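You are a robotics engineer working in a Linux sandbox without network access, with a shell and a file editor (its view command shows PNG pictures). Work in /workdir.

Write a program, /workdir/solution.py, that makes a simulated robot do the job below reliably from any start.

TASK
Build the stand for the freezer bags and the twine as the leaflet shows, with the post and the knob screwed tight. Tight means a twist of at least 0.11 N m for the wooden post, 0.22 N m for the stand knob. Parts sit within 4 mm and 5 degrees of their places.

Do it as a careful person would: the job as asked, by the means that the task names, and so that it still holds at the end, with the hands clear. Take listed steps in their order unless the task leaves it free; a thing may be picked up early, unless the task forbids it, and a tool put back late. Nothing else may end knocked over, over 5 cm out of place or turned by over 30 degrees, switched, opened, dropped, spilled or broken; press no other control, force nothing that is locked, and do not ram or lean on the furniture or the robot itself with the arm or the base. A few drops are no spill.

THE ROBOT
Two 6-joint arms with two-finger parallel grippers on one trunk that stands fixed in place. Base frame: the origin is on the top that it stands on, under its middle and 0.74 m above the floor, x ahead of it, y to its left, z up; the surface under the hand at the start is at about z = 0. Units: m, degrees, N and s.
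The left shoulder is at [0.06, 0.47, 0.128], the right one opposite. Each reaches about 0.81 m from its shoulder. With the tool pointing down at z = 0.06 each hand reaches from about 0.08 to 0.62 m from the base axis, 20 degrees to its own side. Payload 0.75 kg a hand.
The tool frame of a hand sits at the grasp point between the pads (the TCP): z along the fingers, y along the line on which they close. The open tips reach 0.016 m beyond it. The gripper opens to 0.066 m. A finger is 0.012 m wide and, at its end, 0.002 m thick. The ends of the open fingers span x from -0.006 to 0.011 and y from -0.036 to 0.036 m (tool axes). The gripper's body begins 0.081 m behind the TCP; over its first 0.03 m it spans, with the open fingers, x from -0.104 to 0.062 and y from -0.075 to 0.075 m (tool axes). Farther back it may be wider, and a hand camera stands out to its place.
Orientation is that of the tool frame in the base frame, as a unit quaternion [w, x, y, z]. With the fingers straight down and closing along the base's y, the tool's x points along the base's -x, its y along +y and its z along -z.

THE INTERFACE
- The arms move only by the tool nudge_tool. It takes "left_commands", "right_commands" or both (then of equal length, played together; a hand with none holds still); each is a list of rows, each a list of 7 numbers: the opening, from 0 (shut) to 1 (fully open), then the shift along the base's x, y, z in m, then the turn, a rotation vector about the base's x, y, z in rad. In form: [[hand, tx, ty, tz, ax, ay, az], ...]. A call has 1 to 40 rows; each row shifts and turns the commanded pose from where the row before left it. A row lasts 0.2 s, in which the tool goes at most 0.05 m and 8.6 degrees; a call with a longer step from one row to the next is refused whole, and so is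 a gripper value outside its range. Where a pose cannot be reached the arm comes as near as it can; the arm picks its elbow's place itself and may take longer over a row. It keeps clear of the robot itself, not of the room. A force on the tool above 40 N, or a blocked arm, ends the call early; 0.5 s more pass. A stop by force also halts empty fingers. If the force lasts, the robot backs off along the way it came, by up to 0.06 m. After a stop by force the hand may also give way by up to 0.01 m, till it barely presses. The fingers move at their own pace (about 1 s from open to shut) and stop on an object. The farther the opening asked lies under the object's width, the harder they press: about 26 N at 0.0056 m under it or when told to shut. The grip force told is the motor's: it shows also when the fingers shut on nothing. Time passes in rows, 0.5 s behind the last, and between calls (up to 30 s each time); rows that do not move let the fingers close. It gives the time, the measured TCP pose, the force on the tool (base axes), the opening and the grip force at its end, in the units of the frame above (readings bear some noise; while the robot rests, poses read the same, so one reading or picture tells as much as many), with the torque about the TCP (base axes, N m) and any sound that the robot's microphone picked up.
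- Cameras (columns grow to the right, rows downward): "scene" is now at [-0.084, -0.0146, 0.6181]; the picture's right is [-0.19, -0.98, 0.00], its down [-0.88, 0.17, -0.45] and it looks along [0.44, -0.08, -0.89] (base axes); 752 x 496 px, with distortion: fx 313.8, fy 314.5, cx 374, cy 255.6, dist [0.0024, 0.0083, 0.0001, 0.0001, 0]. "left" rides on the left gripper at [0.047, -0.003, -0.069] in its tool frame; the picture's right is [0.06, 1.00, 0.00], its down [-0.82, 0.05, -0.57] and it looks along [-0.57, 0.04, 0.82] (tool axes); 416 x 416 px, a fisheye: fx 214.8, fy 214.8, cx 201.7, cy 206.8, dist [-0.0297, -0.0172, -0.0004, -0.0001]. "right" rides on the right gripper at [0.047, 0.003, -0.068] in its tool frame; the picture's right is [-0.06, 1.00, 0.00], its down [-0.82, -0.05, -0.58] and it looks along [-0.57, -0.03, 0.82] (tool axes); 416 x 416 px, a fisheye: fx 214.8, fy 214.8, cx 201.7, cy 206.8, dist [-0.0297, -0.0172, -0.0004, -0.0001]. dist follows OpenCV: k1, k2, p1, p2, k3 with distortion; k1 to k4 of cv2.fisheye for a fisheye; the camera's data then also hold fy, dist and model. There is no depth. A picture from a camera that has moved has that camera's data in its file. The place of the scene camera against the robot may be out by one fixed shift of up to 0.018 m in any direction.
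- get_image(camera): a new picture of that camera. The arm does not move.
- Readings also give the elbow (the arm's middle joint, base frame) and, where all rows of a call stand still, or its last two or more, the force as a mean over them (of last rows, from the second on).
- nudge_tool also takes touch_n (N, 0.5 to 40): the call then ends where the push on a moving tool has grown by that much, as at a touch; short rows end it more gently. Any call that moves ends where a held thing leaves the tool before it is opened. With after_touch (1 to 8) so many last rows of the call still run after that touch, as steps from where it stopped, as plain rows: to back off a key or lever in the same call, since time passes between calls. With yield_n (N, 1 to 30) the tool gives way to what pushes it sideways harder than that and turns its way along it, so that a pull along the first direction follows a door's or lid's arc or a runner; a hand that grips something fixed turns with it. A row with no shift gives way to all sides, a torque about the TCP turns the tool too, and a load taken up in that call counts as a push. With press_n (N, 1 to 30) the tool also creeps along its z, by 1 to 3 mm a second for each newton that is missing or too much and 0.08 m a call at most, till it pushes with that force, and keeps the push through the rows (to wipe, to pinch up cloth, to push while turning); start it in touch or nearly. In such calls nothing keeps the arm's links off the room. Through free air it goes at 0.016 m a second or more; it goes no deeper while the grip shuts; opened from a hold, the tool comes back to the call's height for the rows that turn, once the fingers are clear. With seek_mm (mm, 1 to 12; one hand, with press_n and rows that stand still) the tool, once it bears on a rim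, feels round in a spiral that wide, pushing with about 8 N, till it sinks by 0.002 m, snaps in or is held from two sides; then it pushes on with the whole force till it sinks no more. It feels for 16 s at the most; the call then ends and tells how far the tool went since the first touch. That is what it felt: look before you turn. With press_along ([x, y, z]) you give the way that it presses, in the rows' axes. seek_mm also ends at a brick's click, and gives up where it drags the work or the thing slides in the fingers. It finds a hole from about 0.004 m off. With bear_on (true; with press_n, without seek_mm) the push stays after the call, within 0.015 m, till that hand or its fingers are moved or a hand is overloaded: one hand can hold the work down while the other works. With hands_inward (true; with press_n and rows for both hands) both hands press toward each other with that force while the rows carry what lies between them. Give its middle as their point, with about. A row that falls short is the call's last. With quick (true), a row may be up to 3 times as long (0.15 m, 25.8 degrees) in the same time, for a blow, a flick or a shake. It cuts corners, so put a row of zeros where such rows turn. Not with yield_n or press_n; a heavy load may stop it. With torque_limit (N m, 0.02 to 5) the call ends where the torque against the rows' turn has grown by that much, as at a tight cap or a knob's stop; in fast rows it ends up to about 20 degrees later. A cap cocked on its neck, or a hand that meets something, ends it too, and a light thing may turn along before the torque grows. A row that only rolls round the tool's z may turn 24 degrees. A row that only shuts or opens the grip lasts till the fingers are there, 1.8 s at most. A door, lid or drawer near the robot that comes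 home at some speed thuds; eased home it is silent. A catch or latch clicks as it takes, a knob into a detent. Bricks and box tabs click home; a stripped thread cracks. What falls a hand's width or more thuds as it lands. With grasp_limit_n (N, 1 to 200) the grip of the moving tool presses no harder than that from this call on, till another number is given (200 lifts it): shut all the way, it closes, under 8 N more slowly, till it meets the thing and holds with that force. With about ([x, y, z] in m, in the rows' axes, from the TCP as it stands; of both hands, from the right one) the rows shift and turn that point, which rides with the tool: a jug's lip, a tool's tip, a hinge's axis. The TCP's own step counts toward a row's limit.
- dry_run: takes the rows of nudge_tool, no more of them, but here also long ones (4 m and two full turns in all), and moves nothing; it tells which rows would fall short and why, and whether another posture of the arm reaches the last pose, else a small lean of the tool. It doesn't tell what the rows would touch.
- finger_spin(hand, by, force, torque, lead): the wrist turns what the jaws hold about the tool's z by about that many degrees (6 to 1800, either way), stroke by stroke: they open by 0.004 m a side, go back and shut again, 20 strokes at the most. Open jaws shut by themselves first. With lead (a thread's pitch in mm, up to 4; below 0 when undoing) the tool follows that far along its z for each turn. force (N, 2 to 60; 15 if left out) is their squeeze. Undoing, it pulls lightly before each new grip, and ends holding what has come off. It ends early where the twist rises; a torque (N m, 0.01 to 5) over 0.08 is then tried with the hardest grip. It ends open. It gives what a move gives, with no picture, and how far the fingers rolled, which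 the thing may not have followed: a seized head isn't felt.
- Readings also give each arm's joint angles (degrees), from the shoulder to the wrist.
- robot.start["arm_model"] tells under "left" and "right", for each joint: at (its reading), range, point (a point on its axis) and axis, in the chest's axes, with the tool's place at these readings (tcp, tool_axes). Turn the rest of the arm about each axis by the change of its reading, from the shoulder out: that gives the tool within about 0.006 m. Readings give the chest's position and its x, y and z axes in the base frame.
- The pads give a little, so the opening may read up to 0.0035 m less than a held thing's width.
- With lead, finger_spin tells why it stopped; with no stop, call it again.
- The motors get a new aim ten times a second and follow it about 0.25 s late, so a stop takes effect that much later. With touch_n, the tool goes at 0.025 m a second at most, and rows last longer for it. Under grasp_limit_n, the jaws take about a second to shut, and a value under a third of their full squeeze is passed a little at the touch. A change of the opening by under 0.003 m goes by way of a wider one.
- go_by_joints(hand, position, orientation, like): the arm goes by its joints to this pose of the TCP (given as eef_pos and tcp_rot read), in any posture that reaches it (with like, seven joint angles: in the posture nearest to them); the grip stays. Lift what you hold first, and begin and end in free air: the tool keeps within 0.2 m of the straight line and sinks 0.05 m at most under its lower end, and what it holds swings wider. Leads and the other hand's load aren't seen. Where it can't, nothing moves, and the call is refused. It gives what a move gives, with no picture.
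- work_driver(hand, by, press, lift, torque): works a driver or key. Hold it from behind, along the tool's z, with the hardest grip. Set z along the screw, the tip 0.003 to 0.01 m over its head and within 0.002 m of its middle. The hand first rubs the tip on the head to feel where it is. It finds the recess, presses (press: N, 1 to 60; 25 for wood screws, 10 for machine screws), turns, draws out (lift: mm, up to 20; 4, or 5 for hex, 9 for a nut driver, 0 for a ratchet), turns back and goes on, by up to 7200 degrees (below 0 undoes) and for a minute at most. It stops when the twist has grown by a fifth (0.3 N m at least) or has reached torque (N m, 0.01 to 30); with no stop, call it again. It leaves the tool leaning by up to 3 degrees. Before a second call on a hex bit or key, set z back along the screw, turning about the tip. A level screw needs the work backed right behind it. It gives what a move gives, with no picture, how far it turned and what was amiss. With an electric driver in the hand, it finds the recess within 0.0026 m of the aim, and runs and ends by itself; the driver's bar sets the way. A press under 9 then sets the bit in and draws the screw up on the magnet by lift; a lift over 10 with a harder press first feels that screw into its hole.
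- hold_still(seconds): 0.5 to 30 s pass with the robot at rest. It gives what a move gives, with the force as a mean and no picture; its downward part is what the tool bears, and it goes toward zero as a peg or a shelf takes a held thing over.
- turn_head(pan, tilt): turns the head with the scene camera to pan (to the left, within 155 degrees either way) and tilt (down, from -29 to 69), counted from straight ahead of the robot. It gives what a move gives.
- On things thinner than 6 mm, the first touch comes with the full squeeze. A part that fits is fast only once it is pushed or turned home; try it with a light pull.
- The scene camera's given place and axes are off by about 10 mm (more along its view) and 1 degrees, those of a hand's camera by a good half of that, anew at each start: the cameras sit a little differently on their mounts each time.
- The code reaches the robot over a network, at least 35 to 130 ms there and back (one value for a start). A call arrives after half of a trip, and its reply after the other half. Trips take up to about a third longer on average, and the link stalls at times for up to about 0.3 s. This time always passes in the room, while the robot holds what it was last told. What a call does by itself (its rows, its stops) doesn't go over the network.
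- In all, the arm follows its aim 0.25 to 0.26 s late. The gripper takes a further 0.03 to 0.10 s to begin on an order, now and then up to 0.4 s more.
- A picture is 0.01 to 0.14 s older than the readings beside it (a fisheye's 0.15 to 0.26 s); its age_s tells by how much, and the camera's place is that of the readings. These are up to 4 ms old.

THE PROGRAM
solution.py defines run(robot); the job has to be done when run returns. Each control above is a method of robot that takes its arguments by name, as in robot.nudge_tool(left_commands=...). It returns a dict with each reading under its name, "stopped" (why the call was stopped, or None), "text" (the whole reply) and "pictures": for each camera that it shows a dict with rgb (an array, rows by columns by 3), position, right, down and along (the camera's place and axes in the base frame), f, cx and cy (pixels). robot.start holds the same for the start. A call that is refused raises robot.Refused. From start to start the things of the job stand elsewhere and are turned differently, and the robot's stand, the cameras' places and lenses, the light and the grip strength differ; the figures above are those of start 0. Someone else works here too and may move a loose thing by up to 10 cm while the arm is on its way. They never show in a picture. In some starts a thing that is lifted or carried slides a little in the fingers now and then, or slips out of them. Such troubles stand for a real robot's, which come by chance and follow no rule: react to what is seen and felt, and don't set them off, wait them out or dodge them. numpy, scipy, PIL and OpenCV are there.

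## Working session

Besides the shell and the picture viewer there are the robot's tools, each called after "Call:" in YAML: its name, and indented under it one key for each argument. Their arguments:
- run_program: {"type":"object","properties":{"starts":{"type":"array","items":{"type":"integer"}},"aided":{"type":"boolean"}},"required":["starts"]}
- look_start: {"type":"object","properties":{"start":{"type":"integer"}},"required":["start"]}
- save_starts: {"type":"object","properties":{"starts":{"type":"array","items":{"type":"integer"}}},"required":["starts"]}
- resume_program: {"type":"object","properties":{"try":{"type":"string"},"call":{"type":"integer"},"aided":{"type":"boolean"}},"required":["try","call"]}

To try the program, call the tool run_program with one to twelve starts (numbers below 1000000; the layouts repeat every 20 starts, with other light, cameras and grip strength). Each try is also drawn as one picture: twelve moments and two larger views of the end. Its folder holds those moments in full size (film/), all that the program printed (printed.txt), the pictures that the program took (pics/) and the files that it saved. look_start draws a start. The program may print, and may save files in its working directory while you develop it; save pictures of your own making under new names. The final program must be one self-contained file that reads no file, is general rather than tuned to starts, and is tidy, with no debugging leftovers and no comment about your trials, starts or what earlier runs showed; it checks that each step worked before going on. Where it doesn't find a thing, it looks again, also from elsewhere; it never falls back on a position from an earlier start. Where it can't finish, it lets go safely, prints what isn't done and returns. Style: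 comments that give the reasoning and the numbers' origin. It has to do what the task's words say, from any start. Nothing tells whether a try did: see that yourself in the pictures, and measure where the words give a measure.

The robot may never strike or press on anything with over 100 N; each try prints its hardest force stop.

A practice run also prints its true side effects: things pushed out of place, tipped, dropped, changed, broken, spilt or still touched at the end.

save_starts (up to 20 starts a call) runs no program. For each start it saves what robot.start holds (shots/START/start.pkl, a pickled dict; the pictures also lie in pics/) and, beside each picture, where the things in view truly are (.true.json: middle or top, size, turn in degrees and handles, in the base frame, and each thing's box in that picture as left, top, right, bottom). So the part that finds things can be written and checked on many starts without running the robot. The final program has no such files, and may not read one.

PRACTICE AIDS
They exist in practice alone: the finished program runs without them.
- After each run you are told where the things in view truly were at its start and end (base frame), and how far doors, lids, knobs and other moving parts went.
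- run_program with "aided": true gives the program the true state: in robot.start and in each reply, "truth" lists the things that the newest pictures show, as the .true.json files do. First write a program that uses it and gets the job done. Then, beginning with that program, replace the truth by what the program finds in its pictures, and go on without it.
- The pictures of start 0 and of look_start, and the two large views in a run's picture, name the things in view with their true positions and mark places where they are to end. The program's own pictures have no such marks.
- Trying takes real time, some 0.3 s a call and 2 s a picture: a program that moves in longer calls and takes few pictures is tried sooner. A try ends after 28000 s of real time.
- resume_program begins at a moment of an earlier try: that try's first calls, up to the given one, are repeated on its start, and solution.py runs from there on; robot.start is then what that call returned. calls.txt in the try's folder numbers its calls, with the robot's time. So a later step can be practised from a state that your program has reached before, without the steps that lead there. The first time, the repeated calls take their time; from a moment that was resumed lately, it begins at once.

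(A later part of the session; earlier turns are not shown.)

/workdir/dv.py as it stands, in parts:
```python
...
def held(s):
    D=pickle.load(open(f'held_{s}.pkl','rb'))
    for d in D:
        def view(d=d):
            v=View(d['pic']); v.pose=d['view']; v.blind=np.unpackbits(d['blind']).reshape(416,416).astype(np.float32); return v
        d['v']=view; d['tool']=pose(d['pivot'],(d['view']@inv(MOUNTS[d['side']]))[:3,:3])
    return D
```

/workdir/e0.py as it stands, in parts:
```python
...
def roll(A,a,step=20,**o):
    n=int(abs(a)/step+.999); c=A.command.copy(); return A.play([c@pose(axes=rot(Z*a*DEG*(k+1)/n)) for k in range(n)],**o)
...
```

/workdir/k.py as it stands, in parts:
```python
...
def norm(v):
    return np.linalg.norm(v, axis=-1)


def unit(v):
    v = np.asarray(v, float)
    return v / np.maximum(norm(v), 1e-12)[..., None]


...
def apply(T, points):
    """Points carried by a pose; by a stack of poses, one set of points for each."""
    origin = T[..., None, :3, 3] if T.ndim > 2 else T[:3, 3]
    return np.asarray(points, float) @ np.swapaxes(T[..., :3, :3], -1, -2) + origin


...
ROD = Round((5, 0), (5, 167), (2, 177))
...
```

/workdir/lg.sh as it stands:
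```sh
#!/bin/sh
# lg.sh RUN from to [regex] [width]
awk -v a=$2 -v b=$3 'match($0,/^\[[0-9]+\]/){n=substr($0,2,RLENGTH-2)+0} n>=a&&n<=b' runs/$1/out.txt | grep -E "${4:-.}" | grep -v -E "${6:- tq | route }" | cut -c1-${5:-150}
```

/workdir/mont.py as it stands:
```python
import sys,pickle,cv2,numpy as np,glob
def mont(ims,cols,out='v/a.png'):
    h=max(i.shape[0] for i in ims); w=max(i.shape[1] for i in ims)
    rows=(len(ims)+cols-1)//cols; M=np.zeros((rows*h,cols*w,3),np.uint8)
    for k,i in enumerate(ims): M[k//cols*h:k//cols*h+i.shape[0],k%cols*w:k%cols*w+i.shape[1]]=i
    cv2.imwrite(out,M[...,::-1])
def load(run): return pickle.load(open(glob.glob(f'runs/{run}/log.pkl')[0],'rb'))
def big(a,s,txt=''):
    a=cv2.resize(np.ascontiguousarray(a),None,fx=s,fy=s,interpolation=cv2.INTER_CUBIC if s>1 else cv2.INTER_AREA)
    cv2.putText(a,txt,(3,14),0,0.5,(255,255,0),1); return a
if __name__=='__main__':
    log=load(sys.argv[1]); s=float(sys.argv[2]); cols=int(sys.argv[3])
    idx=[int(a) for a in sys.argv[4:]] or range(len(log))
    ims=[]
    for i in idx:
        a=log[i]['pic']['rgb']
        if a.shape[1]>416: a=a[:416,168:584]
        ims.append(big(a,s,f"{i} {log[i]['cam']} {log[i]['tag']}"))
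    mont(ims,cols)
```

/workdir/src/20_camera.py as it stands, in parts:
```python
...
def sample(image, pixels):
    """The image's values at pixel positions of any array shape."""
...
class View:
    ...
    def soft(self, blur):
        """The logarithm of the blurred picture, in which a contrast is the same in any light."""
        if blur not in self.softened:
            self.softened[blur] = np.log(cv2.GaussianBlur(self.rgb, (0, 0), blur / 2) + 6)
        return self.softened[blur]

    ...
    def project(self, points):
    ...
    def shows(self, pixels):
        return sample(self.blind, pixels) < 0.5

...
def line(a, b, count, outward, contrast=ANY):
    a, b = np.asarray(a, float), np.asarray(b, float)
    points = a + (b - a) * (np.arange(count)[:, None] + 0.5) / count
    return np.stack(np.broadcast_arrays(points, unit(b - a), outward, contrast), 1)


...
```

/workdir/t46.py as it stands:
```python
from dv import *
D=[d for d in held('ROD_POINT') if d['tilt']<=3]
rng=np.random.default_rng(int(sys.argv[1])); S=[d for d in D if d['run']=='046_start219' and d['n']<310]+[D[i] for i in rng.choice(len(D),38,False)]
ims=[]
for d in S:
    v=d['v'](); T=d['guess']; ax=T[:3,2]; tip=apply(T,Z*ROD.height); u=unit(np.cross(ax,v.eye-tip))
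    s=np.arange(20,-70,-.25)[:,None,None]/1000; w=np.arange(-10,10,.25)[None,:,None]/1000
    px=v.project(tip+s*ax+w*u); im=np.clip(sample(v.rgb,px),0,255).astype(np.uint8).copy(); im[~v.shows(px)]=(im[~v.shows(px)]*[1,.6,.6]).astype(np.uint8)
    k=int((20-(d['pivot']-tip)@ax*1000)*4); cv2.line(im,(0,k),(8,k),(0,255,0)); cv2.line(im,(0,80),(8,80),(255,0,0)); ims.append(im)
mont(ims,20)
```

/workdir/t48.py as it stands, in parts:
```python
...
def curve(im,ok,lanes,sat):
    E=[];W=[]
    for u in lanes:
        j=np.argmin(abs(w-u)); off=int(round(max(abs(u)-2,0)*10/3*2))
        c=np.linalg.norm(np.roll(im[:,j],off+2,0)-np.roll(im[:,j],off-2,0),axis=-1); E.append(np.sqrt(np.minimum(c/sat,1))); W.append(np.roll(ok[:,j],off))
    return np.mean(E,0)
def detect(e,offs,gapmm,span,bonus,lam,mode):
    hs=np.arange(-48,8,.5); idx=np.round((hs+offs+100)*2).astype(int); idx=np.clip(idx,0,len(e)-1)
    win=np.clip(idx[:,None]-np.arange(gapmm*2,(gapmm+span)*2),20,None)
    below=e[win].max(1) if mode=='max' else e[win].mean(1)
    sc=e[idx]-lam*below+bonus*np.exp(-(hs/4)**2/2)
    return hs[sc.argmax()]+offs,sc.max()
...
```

```bash
cd /workdir && python3 t46.py 3 && ./lg.sh 046_start219 255 420 "load|foot|SLIDE|glide False|inspect|spot|Trying|==|plan" 170
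```

```text
[267]  spot post 0.98:86 moved (0.1 -0.4 -0.6) <0.0 -0.3> err(-0.6 -0.0 -0.6) tilt0 z0.026
[267]  inspect post (-0.0 -0.4 -0.6) true(0.0 0.0)
[267] == add rod t 347.5
[271]  plan seating 10.8 left grasp (0.0 0.0 125.0) lean 0
[276]  spot rod 0.95:53 moved (1.8 0.1 0.2) <-0.1 0.2> err(0.7 1.1 -3.3) tilt0 z0.004
[289]  spot rod 0.87:49 moved (-0.1 -0.4 -0.5) <-0.2 0.2> err(0.6 0.7 -3.8) tilt0 z0.004
[300]  SLIDE rod (1.4 -0.3 32.5) tilt 0 0 w 0.009 rows 2
[305]  load 0.88:15/0.86:15 w 0.009 slid (0.3 -2.4 1.7) <-0.0 -0.0 -0.0> err(-1.8 -0.8 25.0) tilt0 z0.034
[308]  load 0.86:12/0.73:11 w 0.009 slid (0.2 1.1 0.7) <0.0 -0.0 0.0> err(0.8 0.4 25.5) tilt0 z0.04
[309]  SLIDE rod (-41.7 2.8 -15.4) tilt 0 45 w 0.009 rows 12
[310]  SLIDE rod (-6.7 5.7 -8.5) tilt 45 56 w 0.0101 rows 5
[319]  SLIDE rod (-2.5 0.3 -5.3) tilt 62 67 w 0.0101 rows 1
[324]  load 0.76:13/0.88:15 w 0.0101 slid (-0.8 -0.6 -3.0) <-0.0 0.0 -0.0> err(-54.6 -0.2 -10.4) tilt71 z0.108
[324]  foot <0.9 3.4 -0.0> err(-56.5 0.1 -10.7) tilt71 z0.108
[332]  load 0.81:12/0.78:12 w 0.0094 slid (0.6 0.7 2.0) <-0.9 -3.4 -0.0> err(-52.8 1.0 -13.6) tilt70 z0.105
[332]  foot <-0.0 -0.0 0.0> err(-52.5 1.2 -13.6) tilt70 z0.105
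[336]  SLIDE rod (2.9 0.6 5.2) tilt 68 60 w 0.0094 rows 4
[344]  load 0.82:12/0.69:11 w 0.0094 slid (-0.2 1.6 -1.5) <0.0 0.1 0.0> err(-50.3 3.1 -4.4) tilt62 z0.088
[344]  foot <0.1 -2.1 -0.0> err(-49.4 3.4 -4.4) tilt62 z0.088
[354]  load 0.75:11/0.79:11 w 0.0094 slid (-0.1 -0.3 -0.3) <-0.2 2.2 -0.0> err(-51.9 2.2 -3.0) tilt61 z0.085
[354]  foot <-0.0 -4.4 -0.0> err(-48.0 1.9 -2.9) tilt61 z0.085
[364]  load 0.78:12/0.77:11 w 0.0094 slid (-0.6 0.0 -2.9) <-0.0 4.4 -0.0> err(-51.4 2.6 0.2) tilt60 z0.085
[364]  foot <0.6 -7.1 0.0> err(-47.5 1.2 0.2) tilt60 z0.085
[365]  SLIDE rod (-1.2 0.3 -3.0) tilt 60 61 w 0.0094 rows 2
[380]  SLIDE rod (-0.4 -2.6 -6.6) tilt 70 74 w 0.0074 rows 2
[386]  load 0.62:8/0.91:11 w 0.007 slid (0.3 0.7 -2.1) <0.0 -0.0 0.0> err(-55.6 3.5 -16.5) tilt77 z0.086
[402]  spot rod 0.57:33 moved (-0.8 1.0 -2.2) <-0.2 0.1> err(-20.0 -41.1 61.3) tilt90 z0.024
[402]  inspect rod (-0.8 1.0 -2.2) true(-21.4 -40.5)
[402] == add rod t 491.4
[406]  plan seating 11.0 left grasp (0.0 0.0 125.0) lean 32
[411]  spot rod 0.86:46 moved (1.3 -0.6 0.5) <0.5 -0.5> err(0.4 -0.3 -2.4) tilt0 z0.004
```

View /workdir/v/a.png

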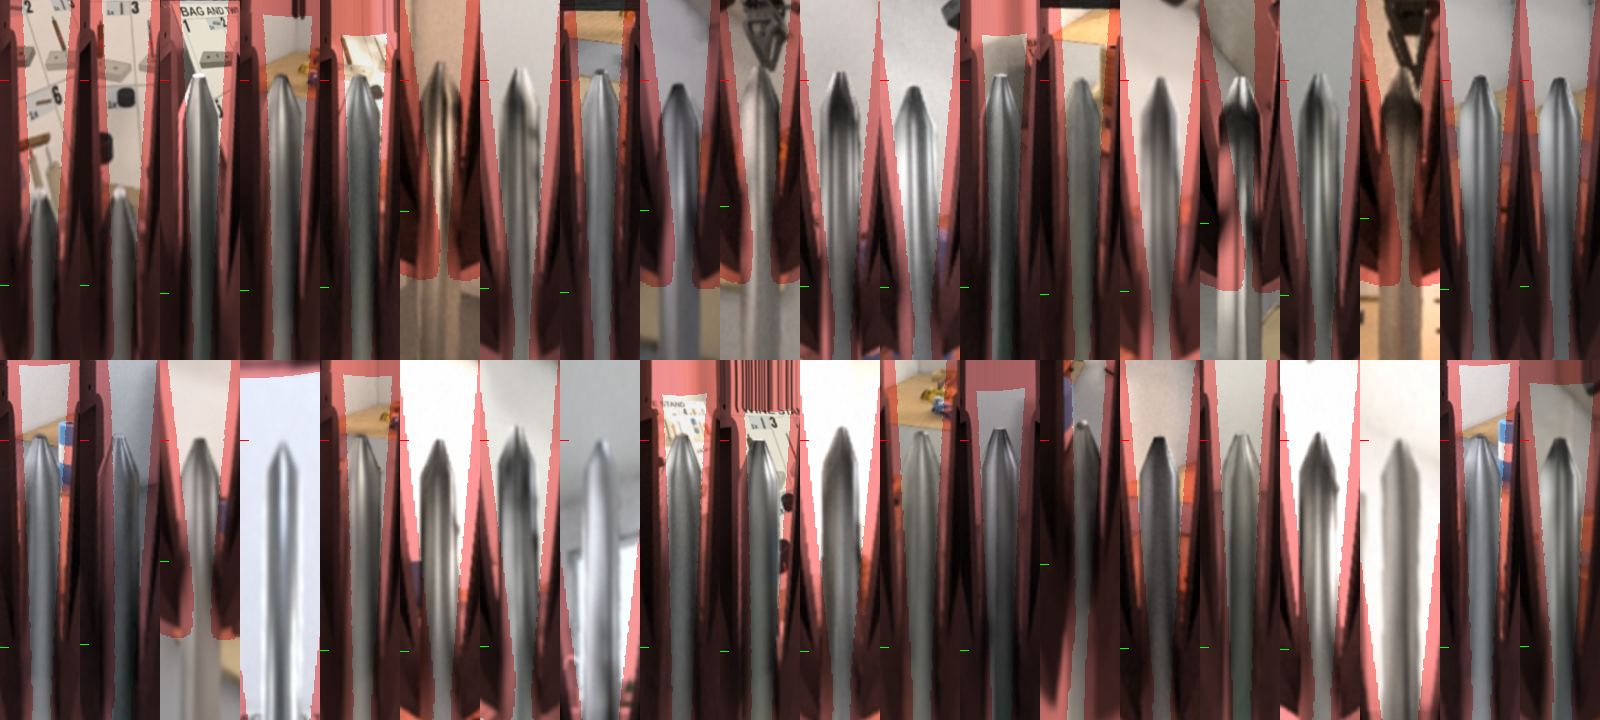

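```bash
cd /workdir && cat > t49.py <<'E'
from t48 import *
from mont import *
lanes=[-3.5,-3,-2.5,-1.5,-.5,.5,1.5,2.5,3,3.5]
def tile(x,det,curves=()):
    im=np.clip(np.exp(x[0])-6,0,255); im[~x[1]]*=[1,.6,.6]; im=im[60:240][::-1].astype(np.uint8); im=cv2.resize(im,None,fx=2,fy=2,interpolation=cv2.INTER_CUBIC)
    y=lambda h:int((20-h)*4)
    cv2.line(im,(0,y(x[2])),(8,y(x[2])),(0,255,0)); cv2.line(im,(50,y(det)),(58,y(det)),(255,255,0)); return im
if __name__=='__main__':
  ims=[]
  for x in S:
    e=curve(x[0],x[1],lanes,.6); d=detect(e,0,12,40,.15,1,'max')[0]
    if abs(d-x[2])>4: ims.append(tile(x,d))
  mont(ims,27)
E
python3 t49.py
```

```text
(no output)
```

View /workdir/v/a.png

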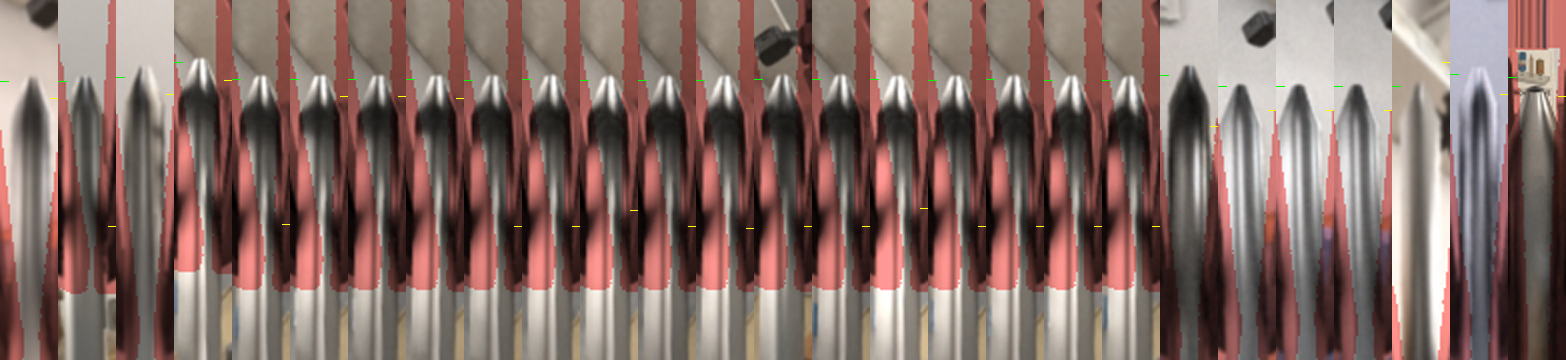

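```bash
cd /workdir && cat > t50.py <<'E'
# orientation-aware rod point score in image space; caches per-sample along/across changes
from dv import *
D=[d for d in held('ROD_POINT')]
out=[]
for d in D:
    v=d['v'](); T=d['guess']; ax=T[:3,2]; tip=apply(T,Z*ROD.height); u=unit(np.cross(ax,v.eye-tip))
    true=(apply(d['pose'],Z*ROD.height)-tip)@ax*1000
    good=d['tilt']<=3 and abs(d['err'][2])<5
    if d['run']=='046_start219' and d['n']<310: true=-28; good=True
    s=np.arange(-70,50,.5)[:,None,None]/1000; w=np.arange(-8,8.1,.25)[None,:,None]/1000
    px=v.project(tip+s*ax+w*u)
    out.append(dict(im=sample(v.soft(1),px).astype(np.float16),ok=v.shows(px),true=true,run=d['run'],n=d['n'],tcp=(d['pivot']-tip)@ax*1000,good=good,tilt=d['tilt'],err=d['err'],eye=apply(inv(T),v.eye)))
pickle.dump(out,open('strips2.pkl','wb')); print(len(out),sum(o['good'] for o in out))
import collections
print(collections.Counter((o['run'],o['tilt']//5*5) for o in out if not o['good']))
E
python3 t50.py; python3 -c "import sklearn" 
```

```text
798 633
Counter({('029_start18', 15): 25, ('044_start68', 0): 18, ('038_start68', 175): 13, ('044_start68', 5): 10, ('029_start18', 10): 9, ('029_start18', 5): 8, ('046_start217', 15): 5, ('040_start47', 5): 4, ('044_start40', 0): 4, ('046_start217', 5): 4, ('028_start9', 0): 3, ('038_start67', 175): 3, ('044_start59', 140): 3, ('044_start63', 115): 3, ('045_start200', 5): 3, ('046_start219', 60): 3, ('028_start4', 45): 2, ('028_start9', 40): 2, ('029_start18', 0): 2, ('029_start18', 55): 2, ('038_start67', 180): 2, ('038_start68', 180): 2, ('044_start40', 85): 2, ('044_start59', 170): 2, ('044_start62', 175): 2, ('044_start62', 90): 2, ('044_start63', 175): 2, ('044_start67', 90): 2, ('044_start68', 90): 2, ('046_start219', 70): 2, ('029_start18', 45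): 1, ('029_start18', 50): 1, ('038_start40', 85): 1, ('038_start67', 95): 1, ('038_start67', 90): 1, ('038_start68', 85): 1, ('040_start47', 0): 1, ('040_start79', 0): 1, ('044_start40', 5): 1, ('044_start59', 85): 1, ('044_start59', 100): 1, ('044_start62', 85): 1, ('044_start62', 95): 1, ('044_start63', 95): 1, ('046_start217', 10): 1, ('046_start217', 20): 1, ('046_start217', 25): 1, ('046_start217', 35): 1, ('046_start219', 75): 1})Traceback (most recent call last):
  File "<string>", line 1, in <module>
    import sklearn
ModuleNotFoundError: No module named 'sklearn'
```

```bash
cd /workdir && cat > t51.py <<'E'
import pickle,numpy as np,itertools,cv2,sys
from scipy.ndimage import map_coordinates
from mont import *
S=pickle.load(open('strips2.pkl','rb')); G=[x for x in S if x['good']]
hs=np.arange(-50,42,.5); dus=np.arange(-1,1.1,.5)
def at(x,s,u):
    m=np.stack(np.broadcast_arrays((u+8)*4,(s+70)*2),-1).astype(np.float32); sh=m.shape[:-1]; m=m.reshape(sh[0],-1,2)
    return cv2.remap(x['im'].astype(np.float32),m,None,cv2.INTER_LINEAR,borderMode=cv2.BORDER_REPLICATE).reshape(sh+(3,)),cv2.remap(x['ok'].astype(np.float32),m,None,cv2.INTER_LINEAR).reshape(sh)>.5
def changes(x,pts,nrm,d=.6):
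    "pts (n,2) s,u ; -> across, along (H,DU,n), ok"
    s=hs[:,None,None]+pts[:,0]; u=dus[None,:,None]+pts[:,1]
    f=lambda v:np.linalg.norm(at(x,s+d*v[:,0],u+d*v[:,1])[0]-at(x,s-d*v[:,0],u-d*v[:,1])[0],axis=-1)
    return f(nrm),f(nrm[:,::-1]*[1,-1]),at(x,s,u)[1]
def cone(r,zs):
    pts=np.array([(-z,sg*r*(2+.3*z)) for sg in(-1,1) for z in zs]); n=np.array([(.3*r,sg) for sg in (-1,1) for z in zs]); return pts,n/np.linalg.norm(n,axis=1)[:,None]
SETS=dict(side=cone(1,np.arange(.75,9,.75)),inner=cone(.6,np.arange(1,9,1)),top=(np.array([(0,u) for u in np.arange(-1.5,1.6,.5)]),np.array([(1,0)]*7)),
  body=(np.array([(-z,u) for z in range(12,24,3) for u in np.arange(-3,3.1,1.5)]),np.array([(0,1)]*20)))
def tile(x,det):
    im=np.clip(np.exp(x['im'].astype(np.float32))-6,0,255); im[~x['ok']]*=[1,.6,.6]; im=im[20:230][::-1].astype(np.uint8); im=cv2.resize(im,None,fx=1,fy=2,interpolation=cv2.INTER_CUBIC)
    y=lambda h:int((45-h)*4)
    cv2.line(im,(0,y(x['true'])),(8,y(x['true'])),(0,255,0)); cv2.line(im,(54,y(det)),(64,y(det)),(255,255,0)); return im
def agree(c,k,eps):
    a,b,ok=c; a=a.astype(np.float32); b=b.astype(np.float32); return np.mean((a*a-k*b*b)/(a*a+k*b*b+eps*eps)*ok,-1)
if __name__=='__main__':
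    C=[{k:tuple(np.asarray(z,np.float16) for z in changes(x,*v)) for k,v in SETS.items()} for x in S]
    pickle.dump(C,open('chg.pkl','wb'))
E
time python3 t51.py; ls -la chg.pkl
cat > t52.py <<'E'
from t51 import *
C=[c for c,x in zip(pickle.load(open('chg.pkl','rb')),S) if x['good']]
tr=np.array([x['true'] for x in G]); tcp=np.array([x['tcp'] for x in G])
def rate(sc,show=False):
    sc=sc.max(-1); near=abs(hs-tr[:,None])<=3.5; far=abs(hs-tr[:,None])>5
    t=np.where(near,sc,-9).max(1); up=np.where(far&(hs>tr[:,None])&(hs<tr[:,None]+38),sc,-9).max(1); dn=np.where(far&(hs<tr[:,None])&(hs>tcp[:,None]+5),sc,-9).max(1)
    return f'true {np.percentile(t,[1,5,50]).round(2)} up {np.percentile(up,[50,95,99]).round(2)} lose {np.sum(up>t)} dn {np.percentile(dn,[50,95,99]).round(2)} lose {np.sum(dn>t)}'
if __name__=='__main__':
  for k,eps in itertools.product((4,12,40),(.03,.1)):
    A={n:np.array([agree(c[n],k if n in('side','inner') else k/4,eps) for c in C]) for n in SETS}
    print(k,eps)
    for w in [(1,0,0,0),(1,.5,0,0),(1,0,.5,0),(1,.5,.5,0),(1,0,.5,.5),(1,.5,.5,.5)]:
        print('  ',w,rate(sum(a*b for a,b in zip(w,A.values()))/sum(w)))
E
time python3 t52.py
```

```text
-rw-r--r-- 1 agent agent 286725124 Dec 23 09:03 chg.pkl
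4 0.03
   (1, 0, 0, 0) true [0.31 0.4  0.71] up [0.17 0.48 0.69] lose 19 dn [0.52 0.74 0.84] lose 97
   (1, 0.5, 0, 0) true [0.25 0.32 0.62] up [0.13 0.43 0.6 ] lose 14 dn [0.51 0.71 0.78] lose 165
   (1, 0, 0.5, 0) true [0.21 0.32 0.58] up [0.2  0.5  0.61] lose 44 dn [0.17 0.4  0.49] lose 10
   (1, 0.5, 0.5, 0) true [0.19 0.29 0.52] up [0.15 0.37 0.54] lose 32 dn [0.24 0.41 0.47] lose 23
   (1, 0, 0.5, 0.5) true [0.31 0.4  0.61] up [0.27 0.47 0.6 ] lose 28 dn [0.32 0.49 0.57] lose 18
   (1, 0.5, 0.5, 0.5) true [0.27 0.35 0.56] up [0.21 0.39 0.55] lose 13 dn [0.35 0.48 0.53] lose 25
4 0.1
   (1, 0, 0, 0) true [0.27 0.37 0.67] up [0.17 0.43 0.55] lose 17 dn [0.47 0.71 0.78] lose 91
   (1, 0.5, 0, 0) true [0.23 0.3  0.59] up [0.11 0.34 0.5 ] lose 14 dn [0.46 0.67 0.74] lose 156
   (1, 0, 0.5, 0) true [0.2  0.29 0.52] up [0.21 0.42 0.55] lose 36 dn [0.15 0.37 0.44] lose 11
   (1, 0.5, 0.5, 0) true [0.17 0.26 0.48] up [0.16 0.35 0.45] lose 23 dn [0.21 0.38 0.44] lose 24
   (1, 0, 0.5, 0.5) true [0.29 0.37 0.55] up [0.26 0.41 0.51] lose 22 dn [0.29 0.45 0.51] lose 16
   (1, 0.5, 0.5, 0.5) true [0.26 0.32 0.51] up [0.2  0.34 0.44] lose 11 dn [0.31 0.45 0.49] lose 25
12 0.03
   (1, 0, 0, 0) true [0.1  0.19 0.52] up [0.02 0.31 0.5 ] lose 23 dn [0.28 0.56 0.69] lose 116
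   (1, 0.5, 0, 0) true [0.01 0.08 0.4 ] up [0.   0.22 0.34] lose 21 dn [0.25 0.48 0.59] lose 173
   (1, 0, 0.5, 0) true [-0.04  0.08  0.38] up [0.06 0.34 0.5 ] lose 66 dn [-0.04  0.15  0.22] lose 13
   (1, 0.5, 0.5, 0) true [-0.07  0.06  0.29] up [0.   0.22 0.37] lose 42 dn [-0.    0.18  0.23] lose 31
   (1, 0, 0.5, 0.5) true [0.09 0.19 0.41] up [0.1  0.32 0.45] lose 34 dn [0.13 0.27 0.33] lose 15
   (1, 0.5, 0.5, 0.5) true [0.03 0.14 0.35] up [0.04 0.23 0.35] lose 20 dn [0.13 0.27 0.33] lose 33
12 0.1
   (1, 0, 0, 0) true [0.09 0.17 0.49] up [0.05 0.3  0.41] lose 30 dn [0.25 0.53 0.64] lose 111
   (1, 0.5, 0, 0) true [-0.01  0.07  0.38] up [0.02 0.2  0.32] lose 33 dn [0.23 0.45 0.54] lose 166
   (1, 0, 0.5, 0) true [-0.01  0.07  0.35] up [0.11 0.31 0.46] lose 73 dn [-0.04  0.13  0.2 ] lose 15
   (1, 0.5, 0.5, 0) true [-0.06  0.06  0.26] up [0.04 0.22 0.34] lose 52 dn [-0.01  0.16  0.21] lose 27
   (1, 0, 0.5, 0.5) true [0.09 0.18 0.38] up [0.15 0.3  0.38] lose 38 dn [0.11 0.23 0.3 ] lose 15
   (1, 0.5, 0.5, 0.5) true [0.03 0.12 0.31] up [0.09 0.22 0.3 ] lose 19 dn [0.1  0.24 0.3 ] lose 31
40 0.03
   (1, 0, 0, 0) true [-0.22 -0.08  0.27] up [0.   0.14 0.27] lose 58 dn [0.02 0.32 0.43] lose 135
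   (1, 0.5, 0, 0) true [-0.29 -0.19  0.12] up [0.   0.02 0.1 ] lose 107 dn [-0.03  0.21  0.28] lose 177
   (1, 0, 0.5, 0) true [-0.27 -0.18  0.12] up [0.   0.17 0.33] lose 163 dn [-0.27 -0.07 -0.  ] lose 23
   (1, 0.5, 0.5, 0) true [-0.33 -0.21  0.02] up [0.   0.04 0.16] lose 206 dn [-0.24 -0.06 -0.03] lose 39
   (1, 0, 0.5, 0.5) true [-0.17 -0.07  0.17] up [-0.03  0.14  0.25] lose 71 dn [-0.08  0.04  0.09] lose 56
   (1, 0.5, 0.5, 0.5) true [-0.23 -0.15  0.09] up [-0.06  0.06  0.11] lose 94 dn [-0.1   0.03  0.08] lose 70
40 0.1
   (1, 0, 0, 0) true [-0.21 -0.07  0.26] up [0.   0.16 0.25] lose 68 dn [0.01 0.3  0.42] lose 133
   (1, 0.5, 0, 0) true [-0.28 -0.19  0.11] up [0.   0.05 0.11] lose 131 dn [-0.04  0.2   0.26] lose 169
   (1, 0, 0.5, 0) true [-0.26 -0.17  0.12] up [0.   0.21 0.32] lose 212 dn [-0.27 -0.07 -0.01] lose 23
   (1, 0.5, 0.5, 0) true [-0.31 -0.2   0.02] up [0.   0.1  0.19] lose 259 dn [-0.23 -0.07 -0.04] lose 43
   (1, 0, 0.5, 0.5) true [-0.17 -0.06  0.17] up [0.02 0.17 0.23] lose 108 dn [-0.09  0.03  0.08] lose 45
   (1, 0.5, 0.5, 0.5) true [-0.23 -0.14  0.08] up [-0.    0.09  0.14] lose 142 dn [-0.1   0.02  0.06] lose 63
real	0m11.361s
user	0m10.339s
sys	0m1.039s

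real	0m4.342s
user	0m4.096s
sys	0m0.350s
```

```bash
cd /workdir && cat > t53.py <<'E'
from t52 import *
row=(np.array([(-10.,u) for u in np.arange(-5,5.1,1)]),np.array([(0,1)]*11))
B=[changes(x,*row) for x in G]
def agree2(c,k,eps,b0):
    a,b,ok=c; return np.mean(((a*a-k*b*b)/(a*a+k*b*b+eps*eps)-b0)*ok,-1)
b=np.array([np.sum((lambda a,b,ok:(a*a-12*b*b)/(a*a+12*b*b+.03**2)*ok)(*c),-1)/np.maximum(c[2].sum(-1),1) for c in B])[:,:,2]
rel=hs-tr[:,None]; seen=np.array([c[2].sum(-1)[:,2]>4 for c in B])
for lo,hi in((-30,-10),(-10,-2),(2,8),(12,20),(20,35)): print(lo,hi,np.percentile(b[(rel>lo)&(rel<hi)&seen],[1,5,25,50,75,95,99]).round(2))
for k,eps in ((4,.1),(4,.03),(12,.05)):
  A={n:np.array([agree(c[n],k if n in('side','inner') else k/4,eps) for c in C]) for n in ('side','top')}
  for kb,eb,b0 in ((12,.03,.25),(12,.03,.35),(25,.02,.15),(25,.04,.15),(6,.03,.35),(12,.06,.2)):
    cum=np.cumsum([agree2(c,kb,eb,b0) for c in B],1)*.5
    for wt,lam in ((.33,.02),(.33,.05),(0,.05)):
        sc=(1-wt)*A['side']+wt*A['top']+lam*cum
        print(k,eps,kb,eb,b0,wt,lam,[w for w in rate(sc).split('lose ')[1:] for w in w.split()[:1]],end=' | ')
    print()
E
python3 t53.py
```

```text
-30 -10 [-0.18  0.    0.28  0.46  0.62  0.82  0.91]
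-10 -2 [-0.68 -0.22  0.13  0.33  0.52  0.73  0.84]
2 8 [-0.78 -0.55 -0.31 -0.15  0.02  0.31  0.52]
12 20 [-0.99 -0.93 -0.66 -0.46 -0.28 -0.05  0.17]
20 35 [-1.   -0.98 -0.71 -0.46 -0.28 -0.06  0.19]
4 0.1 12 0.03 0.25 0.33 0.02 ['15', '10'] | 4 0.1 12 0.03 0.25 0.33 0.05 ['8', '19'] | 4 0.1 12 0.03 0.25 0 0.05 ['2', '93'] | 
4 0.1 12 0.03 0.35 0.33 0.02 ['14', '13'] | 4 0.1 12 0.03 0.35 0.33 0.05 ['8', '34'] | 4 0.1 12 0.03 0.35 0 0.05 ['2', '125'] | 
4 0.1 25 0.02 0.15 0.33 0.02 ['15', '11'] | 4 0.1 25 0.02 0.15 0.33 0.05 ['8', '30'] | 4 0.1 25 0.02 0.15 0 0.05 ['2', '115'] | 
4 0.1 25 0.04 0.15 0.33 0.02 ['15', '11'] | 4 0.1 25 0.04 0.15 0.33 0.05 ['9', '28'] | 4 0.1 25 0.04 0.15 0 0.05 ['2', '114'] | 
4 0.1 6 0.03 0.35 0.33 0.02 ['15', '10'] | 4 0.1 6 0.03 0.35 0.33 0.05 ['8', '15'] | 4 0.1 6 0.03 0.35 0 0.05 ['2', '88'] | 
4 0.1 12 0.06 0.2 0.33 0.02 ['15', '10'] | 4 0.1 12 0.06 0.2 0.33 0.05 ['10', '15'] | 4 0.1 12 0.06 0.2 0 0.05 ['2', '90'] | 
4 0.03 12 0.03 0.25 0.33 0.02 ['20', '8'] | 4 0.03 12 0.03 0.25 0.33 0.05 ['14', '17'] | 4 0.03 12 0.03 0.25 0 0.05 ['5', '104'] | 
4 0.03 12 0.03 0.35 0.33 0.02 ['19', '12'] | 4 0.03 12 0.03 0.35 0.33 0.05 ['13', '31'] | 4 0.03 12 0.03 0.35 0 0.05 ['5', '131'] | 
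4 0.03 25 0.02 0.15 0.33 0.02 ['20', '12'] | 4 0.03 25 0.02 0.15 0.33 0.05 ['13', '26'] | 4 0.03 25 0.02 0.15 0 0.05 ['5', '123'] | 
4 0.03 25 0.04 0.15 0.33 0.02 ['20', '12'] | 4 0.03 25 0.04 0.15 0.33 0.05 ['13', '26'] | 4 0.03 25 0.04 0.15 0 0.05 ['5', '124'] | 
4 0.03 6 0.03 0.35 0.33 0.02 ['23', '8'] | 4 0.03 6 0.03 0.35 0.33 0.05 ['15', '13'] | 4 0.03 6 0.03 0.35 0 0.05 ['5', '92'] | 
4 0.03 12 0.06 0.2 0.33 0.02 ['23', '8'] | 4 0.03 12 0.06 0.2 0.33 0.05 ['14', '13'] | 4 0.03 12 0.06 0.2 0 0.05 ['5', '98'] | 
12 0.05 12 0.03 0.25 0.33 0.02 ['29', '15'] | 12 0.05 12 0.03 0.25 0.33 0.05 ['16', '26'] | 12 0.05 12 0.03 0.25 0 0.05 ['7', '124'] | 
12 0.05 12 0.03 0.35 0.33 0.02 ['26', '16'] | 12 0.05 12 0.03 0.35 0.33 0.05 ['16', '42'] | 12 0.05 12 0.03 0.35 0 0.05 ['6', '141'] | 
12 0.05 25 0.02 0.15 0.33 0.02 ['27', '16'] | 12 0.05 25 0.02 0.15 0.33 0.05 ['16', '36'] | 12 0.05 25 0.02 0.15 0 0.05 ['7', '139'] | 
12 0.05 25 0.04 0.15 0.33 0.02 ['27', '15'] | 12 0.05 25 0.04 0.15 0.33 0.05 ['16', '36'] | 12 0.05 25 0.04 0.15 0 0.05 ['7', '139'] | 
12 0.05 6 0.03 0.35 0.33 0.02 ['33', '15'] | 12 0.05 6 0.03 0.35 0.33 0.05 ['17', '22'] | 12 0.05 6 0.03 0.35 0 0.05 ['7', '111'] | 
12 0.05 12 0.06 0.2 0.33 0.02 ['33', '15'] | 12 0.05 12 0.06 0.2 0.33 0.05 ['17', '24'] | 12 0.05 12 0.06 0.2 0 0.05 ['7', '115'] | 
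```

```bash
cd /workdir && cat > t54.py <<'E'
from t51 import *
tr=np.array([x['true'] for x in G]); tcp=np.array([x['tcp'] for x in G])
ss=np.arange(-69,49,1.)
def rows(x,half,step,k,eps):
    j=int(step*4); im=x['im'].astype(np.float32)[::2,32-int(half*4):33+int(half*4):j]; ok=x['ok'][::2,32-int(half*4):33+int(half*4):j]
    al,ac=[np.sum(g*g,-1) for g in np.gradient(im,1,step,axis=(0,1))]
    return ((ac-k*al)/(ac+k*al+eps*eps))[1:-1],ok[1:-1]
def det(r,b0,x):
    c=np.cumsum(np.mean((r[0]-b0)*r[1],1)); c[(ss<x['tcp'])|(ss>x['true']+42)]=-1e9; return ss[c.argmax()]
if __name__=='__main__':
  for half,step,k,eps in [(5,.5,12,.025),(5,1,12,.025),(4,.5,12,.025),(6,.5,12,.025),(5,.5,6,.025),(5,.5,3,.025),(5,.5,6,.01),(5,.5,6,.05),(5,.5,3,.05),(6,.5,3,.05)]:
    R=[rows(x,half,step,k,eps) for x in G]
    for b0 in (-.1,0,.1,.2):
        e=np.array([det(r,b0,x) for r,x in zip(R,G)])-tr; m=np.median(e)
        print(half,step,k,eps,b0,np.percentile(e,[1,5,50,95,99]).round(1),np.sum(e-m<-6),np.sum(e-m>6))
E
python3 t54.py
```

```text
5 0.5 12 0.025 -0.1 [-20.7 -17.1  -4.9  -0.5  23.1] 42 22
5 0.5 12 0.025 0 [-23.6 -18.5  -6.7  -2.1   3.6] 53 11
5 0.5 12 0.025 0.1 [-24.1 -21.2  -8.6  -4.   -2.8] 93 4
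5 0.5 12 0.025 0.2 [-31.2 -23.8 -10.3  -5.7  -4.5] 155 5
5 1 12 0.025 -0.1 [-24.6 -19.5  -7.   -0.8  17.7] 54 34
5 1 12 0.025 0 [-30.4 -24.   -9.3  -3.3  -0.8] 89 32
5 1 12 0.025 0.1 [-49.6 -31.2 -10.9  -5.   -3.7] 166 28
5 1 12 0.025 0.2 [-52.7 -47.5 -15.4  -6.8  -5. ] 189 103
4 0.5 12 0.025 -0.1 [-21.7 -18.5  -3.9   0.1  26.9] 68 23
4 0.5 12 0.025 0 [-23.8 -20.3  -6.   -1.5   3.9] 106 7
4 0.5 12 0.025 0.1 [-24.9 -22.9  -8.6  -3.   -1.9] 145 14
4 0.5 12 0.025 0.2 [-31.2 -24.1 -10.8  -5.   -3.7] 181 28
6 0.5 12 0.025 -0.1 [-20.1 -11.8  -5.3   0.1  25.4] 33 28
6 0.5 12 0.025 0 [-23.6 -17.9  -7.1  -2.8  -0.9] 48 10
6 0.5 12 0.025 0.1 [-24.7 -19.4  -8.7  -4.4  -2.7] 70 7
6 0.5 12 0.025 0.2 [-31.  -23.1 -10.2  -5.9  -4.8] 134 2
5 0.5 6 0.025 -0.1 [-18.9  -8.1  -1.2  30.2  41.4] 45 155
5 0.5 6 0.025 0 [-19.1 -11.7  -3.1   4.1  27.5] 43 36
5 0.5 6 0.025 0.1 [-20.7 -17.5  -4.9  -0.9  13.3] 46 11
5 0.5 6 0.025 0.2 [-24.  -18.6  -6.8  -2.5  -0.9] 62 6
5 0.5 3 0.025 -0.1 [-4.8 -2.8  8.1 41.  41.9] 252 233
5 0.5 3 0.025 0 [-18.   -5.9  -0.4  26.8  41.2] 28 149
5 0.5 3 0.025 0.1 [-18.9  -8.6  -1.6   9.1  23.8] 39 43
5 0.5 3 0.025 0.2 [-19.1 -16.2  -3.1   0.4  16.4] 49 19
5 0.5 6 0.01 -0.1 [-18.9  -8.2  -1.4  18.9  34.2] 43 102
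5 0.5 6 0.01 0 [-19.1 -11.7  -3.    5.2  23.4] 43 37
5 0.5 6 0.01 0.1 [-20.7 -17.5  -5.   -0.9  16.8] 47 14
5 0.5 6 0.01 0.2 [-24.  -18.7  -6.7  -2.2  -0.1] 62 8
5 0.5 6 0.05 -0.1 [-18.9  -7.9  -0.6  36.2  41.8] 51 230
5 0.5 6 0.05 0 [-19.1 -11.7  -3.    3.4  30.1] 44 34
5 0.5 6 0.05 0.1 [-20.7 -17.5  -5.   -0.9   2. ] 46 7
5 0.5 6 0.05 0.2 [-24.  -18.7  -6.9  -2.6  -1.3] 64 5
5 0.5 3 0.05 -0.1 [-4.  -2.1 10.6 41.  41.9] 233 246
5 0.5 3 0.05 0 [-18.   -6.2  -0.5  23.5  41.1] 30 112
5 0.5 3 0.05 0.1 [-18.9  -8.6  -1.6   3.6  22.8] 39 28
5 0.5 3 0.05 0.2 [-19.1 -16.2  -3.4   0.1   6. ] 47 10
6 0.5 3 0.05 -0.1 [-4.5 -2.6 10.6 41.  41.9] 234 241
6 0.5 3 0.05 0 [-18.   -6.7  -0.6  24.5  41.1] 35 122
6 0.5 3 0.05 0.1 [-18.9  -9.1  -2.    3.4  23.5] 45 27
6 0.5 3 0.05 0.2 [-19.1 -10.6  -4.1  -0.5   5.2] 36 11
```

```bash
cd /workdir && cat > t55.py <<'E'
from t52 import *
from t54 import rows,ss
from scipy.optimize import minimize
from scipy.special import logsumexp
def cum(x,half,k,eps,b0,lag):
    r=rows(x,half,.5,k,eps); c=np.cumsum(np.mean((r[0]-b0)*r[1],1)); return np.interp(hs-lag,ss,c-c.max())[:,None]*np.ones(5)
lanes=np.array([-4,-3.5,-3,-2.5,-1.5,-.5,.5,1.5,2.5,3,3.5,4])
LP=(np.stack([-np.maximum(abs(lanes)-2,0)*10/3,lanes],1),np.array([(1.,0)]*len(lanes)))
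L=[changes(x,*LP,d=1) for x in G]
F={}
F['side']=np.array([agree(c['side'],6,.1) for c in C]); F['top']=np.array([agree(c['top'],1,.1) for c in C])
F['sideS']=np.array([np.mean(np.sqrt(np.minimum(c['side'][0]/.5,1))*c['side'][2],-1,dtype=np.float32) for c in C])
F['topS']=np.array([np.mean(np.sqrt(np.minimum(c['top'][0]/.5,1))*c['top'][2],-1,dtype=np.float32) for c in C])
F['inner']=np.array([agree(c['inner'],12,.05) for c in C])
F['len']=np.array([np.mean(np.sqrt(np.minimum(c[0]/.6,1))*c[2],-1) for c in L])
F['cumA']=np.array([cum(x,5,6,.05,.1,4) for x in G])*.1
F['cumB']=np.array([cum(x,5,3,.05,.2,2) for x in G])*.1
F['cumC']=np.array([cum(x,5,6,.05,.1,12) for x in G])*.1
F['du']=np.ones_like(F['len'])*dus**2
rel=hs-tr[:,None]; near=abs(rel)<=3.5; far=(abs(rel)>5.5)&(rel<38)&(hs>tcp[:,None]+5)
def fit(names):
    A=np.array([F[n] for n in names],np.float32)[:,:,::2]; ne=near[:,::2]; fa=far[:,::2]
    def loss(w):
        sc=np.tensordot(w,A,1); j=sc.argmax(-1)[None,...,None]; a=np.take_along_axis(A,j,-1)[...,0]; sc=sc.max(-1)
        x=np.where(ne,sc,-1e9); y=np.where(ne|fa,sc,-1e9); lx=logsumexp(x,1); ly=logsumexp(y,1)
        return (ly-lx).sum()+.01*w@w,np.einsum('fnh,nh->f',a,np.exp(y-ly[:,None])-np.exp(x-lx[:,None]))+.02*w
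    r=minimize(loss,np.array([5.*(n!='du') for n in names]),jac=True,method='L-BFGS-B'); sc=sum(w*F[n] for w,n in zip(r.x,names)).max(-1)
    d=hs[np.where(near|far,sc,-1e9).argmax(1)]; print(names,r.x.round(1),round(r.fun,1),np.sum(d-tr<-5),np.sum(d-tr>5)); return d
if __name__=='__main__':
    for n in (['len','cumA'],['len','cumB'],['len','cumC'],['side','top','cumA'],['side','top','cumB'],['sideS','topS','cumB'],['sideS','topS','cumA'],['side','len','cumA'],['side','len','cumB'],['side','topS','cumB'],list(F)): d=fit(n)
    mont([tile(x,h) for x,h in zip(G,d) if abs(h-x['true'])>5],24)
E
time python3 t55.py
```

```text
['len', 'cumA'] [23.7 10. ] 55.0 13 10
['len', 'cumB'] [24.1 11.3] 43.4 8 10
['len', 'cumC'] [17.8  6.9] 193.3 9 74
['side', 'top', 'cumA'] [12.3  6.   7. ] 81.7 9 10
['side', 'top', 'cumB'] [11.6  5.9  7.9] 81.2 9 9
['sideS', 'topS', 'cumB'] [19.  11.9 10.1] 55.2 12 10
['sideS', 'topS', 'cumA'] [20.8 11.   8.9] 56.6 15 8
['side', 'len', 'cumA'] [ 8.5 23.7  5.9] 22.7 1 4
['side', 'len', 'cumB'] [ 7.7 23.3  7.2] 22.0 1 4
['side', 'topS', 'cumB'] [13.3 17.8  5.4] 30.9 6 4
['side', 'top', 'sideS', 'topS', 'inner', 'len', 'cumA', 'cumB', 'cumC', 'du'] [ 5.6  1.4  5.9  9.3  6.1 12.7  2.7  1.1  3.  -1.2] 17.7 1 2
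real	0m10.673s
user	0m16.082s
sys	0m0.656s
```

View /workdir/v/a.png

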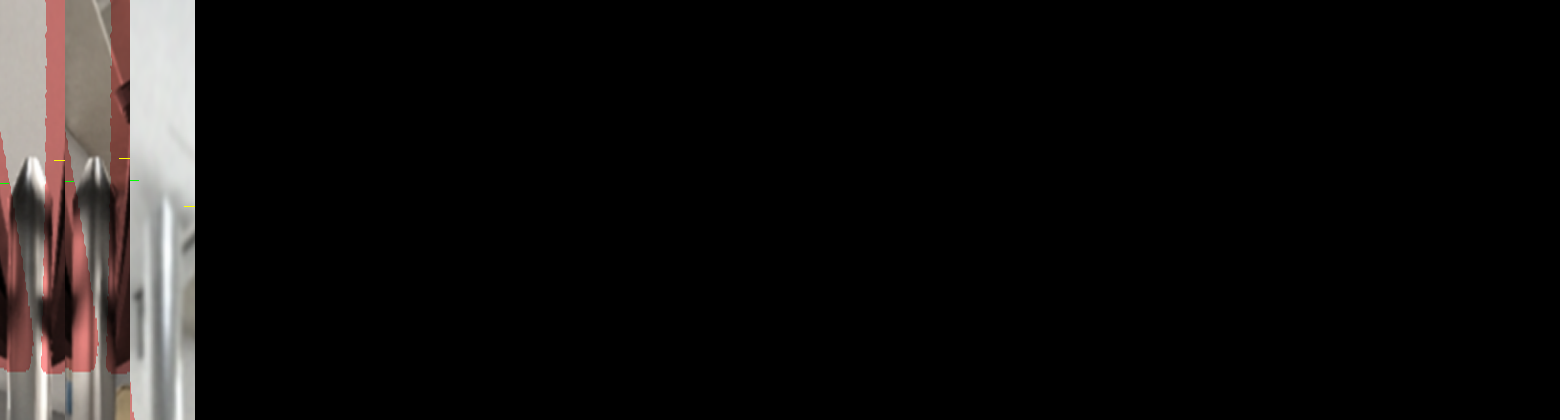

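```bash
cd /workdir && cat > t56.py <<'E'
from dv import *
import itertools
def strip(view,T,top):
    axis, tip = T[:3, 2], apply(T, Z * ROD.height)
    heights, lanes = np.arange(-60, top), np.arange(-9, 10) * 0.6
    pixels = view.project(tip + (heights[:, None, None] * axis + np.outer(lanes, unit(np.cross(axis, view.eye - tip)))) / 1000)
    return heights,lanes,sample(view.soft(1), pixels),view.shows(pixels)
def score(heights,lanes,im,seen,k=4,eps=.05,b0=.2,w=.5,lam=.03,sat=.3):
    along, across = np.gradient(im, 1, 0.6, axis=(0, 1))
    def runs(slope):
        a, b = norm(across) ** 2, k * norm(along - slope * across) ** 2
        return (a - b) / (a + b + eps ** 2)
    streaks = np.cumsum(np.mean((runs(0) - b0) * seen, 1))
    slope = 0.3 * np.sign(lanes) * (np.abs(lanes) > 2)
    edges = (np.sqrt(np.minimum(norm(along) / sat, 1)) + w * (slope != 0) * runs(slope[:, None])) * seen
    depth = np.round(np.maximum(np.abs(lanes[2:-2]) - 2, 0) / 0.3).astype(int)
    e = np.mean([np.roll(edges, d, 0)[:, j:j + 5] for j, d in enumerate(depth)], 0).max(1)
    return e + lam * (streaks - streaks.max())
if __name__=='__main__':
    D=held('ROD_POINT'); R=[]
    for d in D:
        T=d['guess']; ax=T[:3,2]; tip=apply(T,Z*ROD.height); true=(apply(d['pose'],Z*ROD.height)-tip)@ax*1000
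        good=d['tilt']<=3 and abs(d['err'][2])<5
        z=true-d['err'][2]
        if d['run']=='046_start219' and d['n']<310: true=-28; good=True
        R.append(dict(s=strip(d['v'](),T,45),true=true,z=z,good=good,tcp=(d['pivot']-tip)@ax*1000,run=d['run'],n=d['n'],tilt=d['tilt']))
    pickle.dump(R,open('strips3.pkl','wb'))
E
python3 t56.py; cat > t57.py <<'E'
from t56 import *
R=pickle.load(open('strips3.pkl','rb')); G=[r for r in R if r['good']]
def ev(**k):
    e=[];s=[];m=[]
    for r in G:
        h=r['s'][0]; sc=np.where((h>r['tcp']+5)&(h<r['true']+38),score(*r['s'],**k),-9); e.append(h[sc.argmax()]-r['true']); s.append(sc.max()); n=abs(h-r['true'])<=6.5; m.append(sc[n].max()-sc[~n].max())
    e=np.array(e); print(k,'low',np.sum(e<-6.5),'high',np.sum(e>6.5),'>3.5',np.sum(abs(e)>3.5),'med',np.median(e).round(1),'score',np.percentile(s,[0,1,5,50]).round(2),'margin',np.percentile(m,[0,1,5,50]).round(2)); return e
if __name__=='__main__':
    e=ev()
    for k in [dict(k=3),dict(k=6),dict(k=6,b0=.1),dict(eps=.03),dict(eps=.08),dict(b0=.1),dict(b0=.3),dict(w=.25),dict(w=.75),dict(w=0),dict(lam=.02),dict(lam=.045),dict(sat=.15),dict(sat=.5)]: ev(**k)
    z=np.array([r['z']-r['true'] for r in G]); print('old',np.percentile(-z,[1,5,50,95,99]).round(1),'new',np.percentile(e-z,[1,5,50,95,99]).round(1))
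E
python3 t57.py
```

```text
{} low 3 high 2 >3.5 30 med -0.3 score [0.43 0.59 0.66 0.91] margin [-0.03  0.01  0.08  0.31]
{'k': 3} low 2 high 2 >3.5 27 med -0.3 score [0.45 0.6  0.68 0.93] margin [-0.03  0.01  0.08  0.32]
{'k': 6} low 5 high 1 >3.5 33 med -0.4 score [0.39 0.54 0.62 0.86] margin [-0.03  0.01  0.08  0.3 ]
{'k': 6, 'b0': 0.1} low 3 high 4 >3.5 31 med -0.3 score [0.39 0.57 0.64 0.88] margin [-0.03  0.    0.08  0.32]
{'eps': 0.03} low 3 high 2 >3.5 30 med -0.3 score [0.43 0.58 0.66 0.91] margin [-0.03  0.01  0.08  0.31]
{'eps': 0.08} low 3 high 2 >3.5 30 med -0.3 score [0.42 0.59 0.66 0.9 ] margin [-0.03  0.    0.08  0.31]
{'b0': 0.1} low 2 high 6 >3.5 30 med -0.2 score [0.42 0.59 0.68 0.92] margin [-0.03 -0.01  0.08  0.33]
{'b0': 0.3} low 6 high 1 >3.5 35 med -0.4 score [0.42 0.56 0.64 0.89] margin [-0.03  0.    0.08  0.29]
{'w': 0.25} low 2 high 4 >3.5 32 med -0.3 score [0.38 0.57 0.63 0.84] margin [-0.04  0.01  0.07  0.29]
{'w': 0.75} low 4 high 1 >3.5 38 med -0.4 score [0.47 0.63 0.7  0.98] margin [-0.06  0.01  0.09  0.33]
{'w': 0} low 1 high 8 >3.5 39 med -0.1 score [0.34 0.55 0.62 0.78] margin [-0.07 -0.02  0.06  0.25]
{'lam': 0.02} low 2 high 5 >3.5 31 med -0.3 score [0.43 0.61 0.68 0.92] margin [-0.04 -0.    0.08  0.31]
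{'lam': 0.045} low 6 high 0 >3.5 34 med -0.4 score [0.43 0.54 0.64 0.89] margin [-0.04  0.    0.08  0.31]
{'sat': 0.15} low 3 high 1 >3.5 42 med -0.6 score [0.56 0.69 0.78 1.03] margin [-0.07  0.01  0.07  0.26]
{'sat': 0.5} low 4 high 4 >3.5 40 med -0.3 score [0.35 0.48 0.56 0.78] margin [-0.04 -0.    0.08  0.3 ]
old [-4.  -3.3 -1.1  1.4  2.5] new [-5.8 -4.5 -1.5  1.1  3.3]
```

```bash
cd /workdir && cat > t58.py <<'E'
from t57 import *
ims=[];sc_bad=[]
def tile(r,det,txt):
    h,l,im,ok=r['s']; im=np.clip(np.exp(im)-6,0,255); im[~ok]*=[1,.6,.6]; im=cv2.resize(im[:80][::-1].astype(np.uint8),(50,320),interpolation=cv2.INTER_CUBIC)
    y=lambda h:int((19.5-h)*4)
    cv2.line(im,(0,y(r['true'])),(8,y(r['true'])),(0,255,0)); cv2.line(im,(0,y(r['z'])),(8,y(r['z'])),(0,0,255)); cv2.line(im,(40,y(det)),(50,y(det)),(255,255,0)); cv2.putText(im,txt,(0,312),0,.35,(255,255,0)); return im
for r in G:
    h=r['s'][0]; sc=np.where((h>r['tcp']+5)&(h<r['true']+38),score(*r['s'],k=3,lam=.04),-9); d=h[sc.argmax()]
    if abs(d-r['true'])>3.5: ims.append(tile(r,d,f'{sc.max():.2f}'))
for r in R:
    if 20<r['tilt']<80 and r['run'] in('046_start219','029_start18','046_start217'):
        h=r['s'][0]; sc=np.where((h>r['tcp']+5)&(h<15),score(*r['s'],k=3,lam=.04),-9); d=h[sc.argmax()]; ims.append(tile(r,d,f'{sc.max():.2f} {r["tilt"]}'))
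mont(ims,28)
E
python3 t58.py
```

```text
(no output)
```

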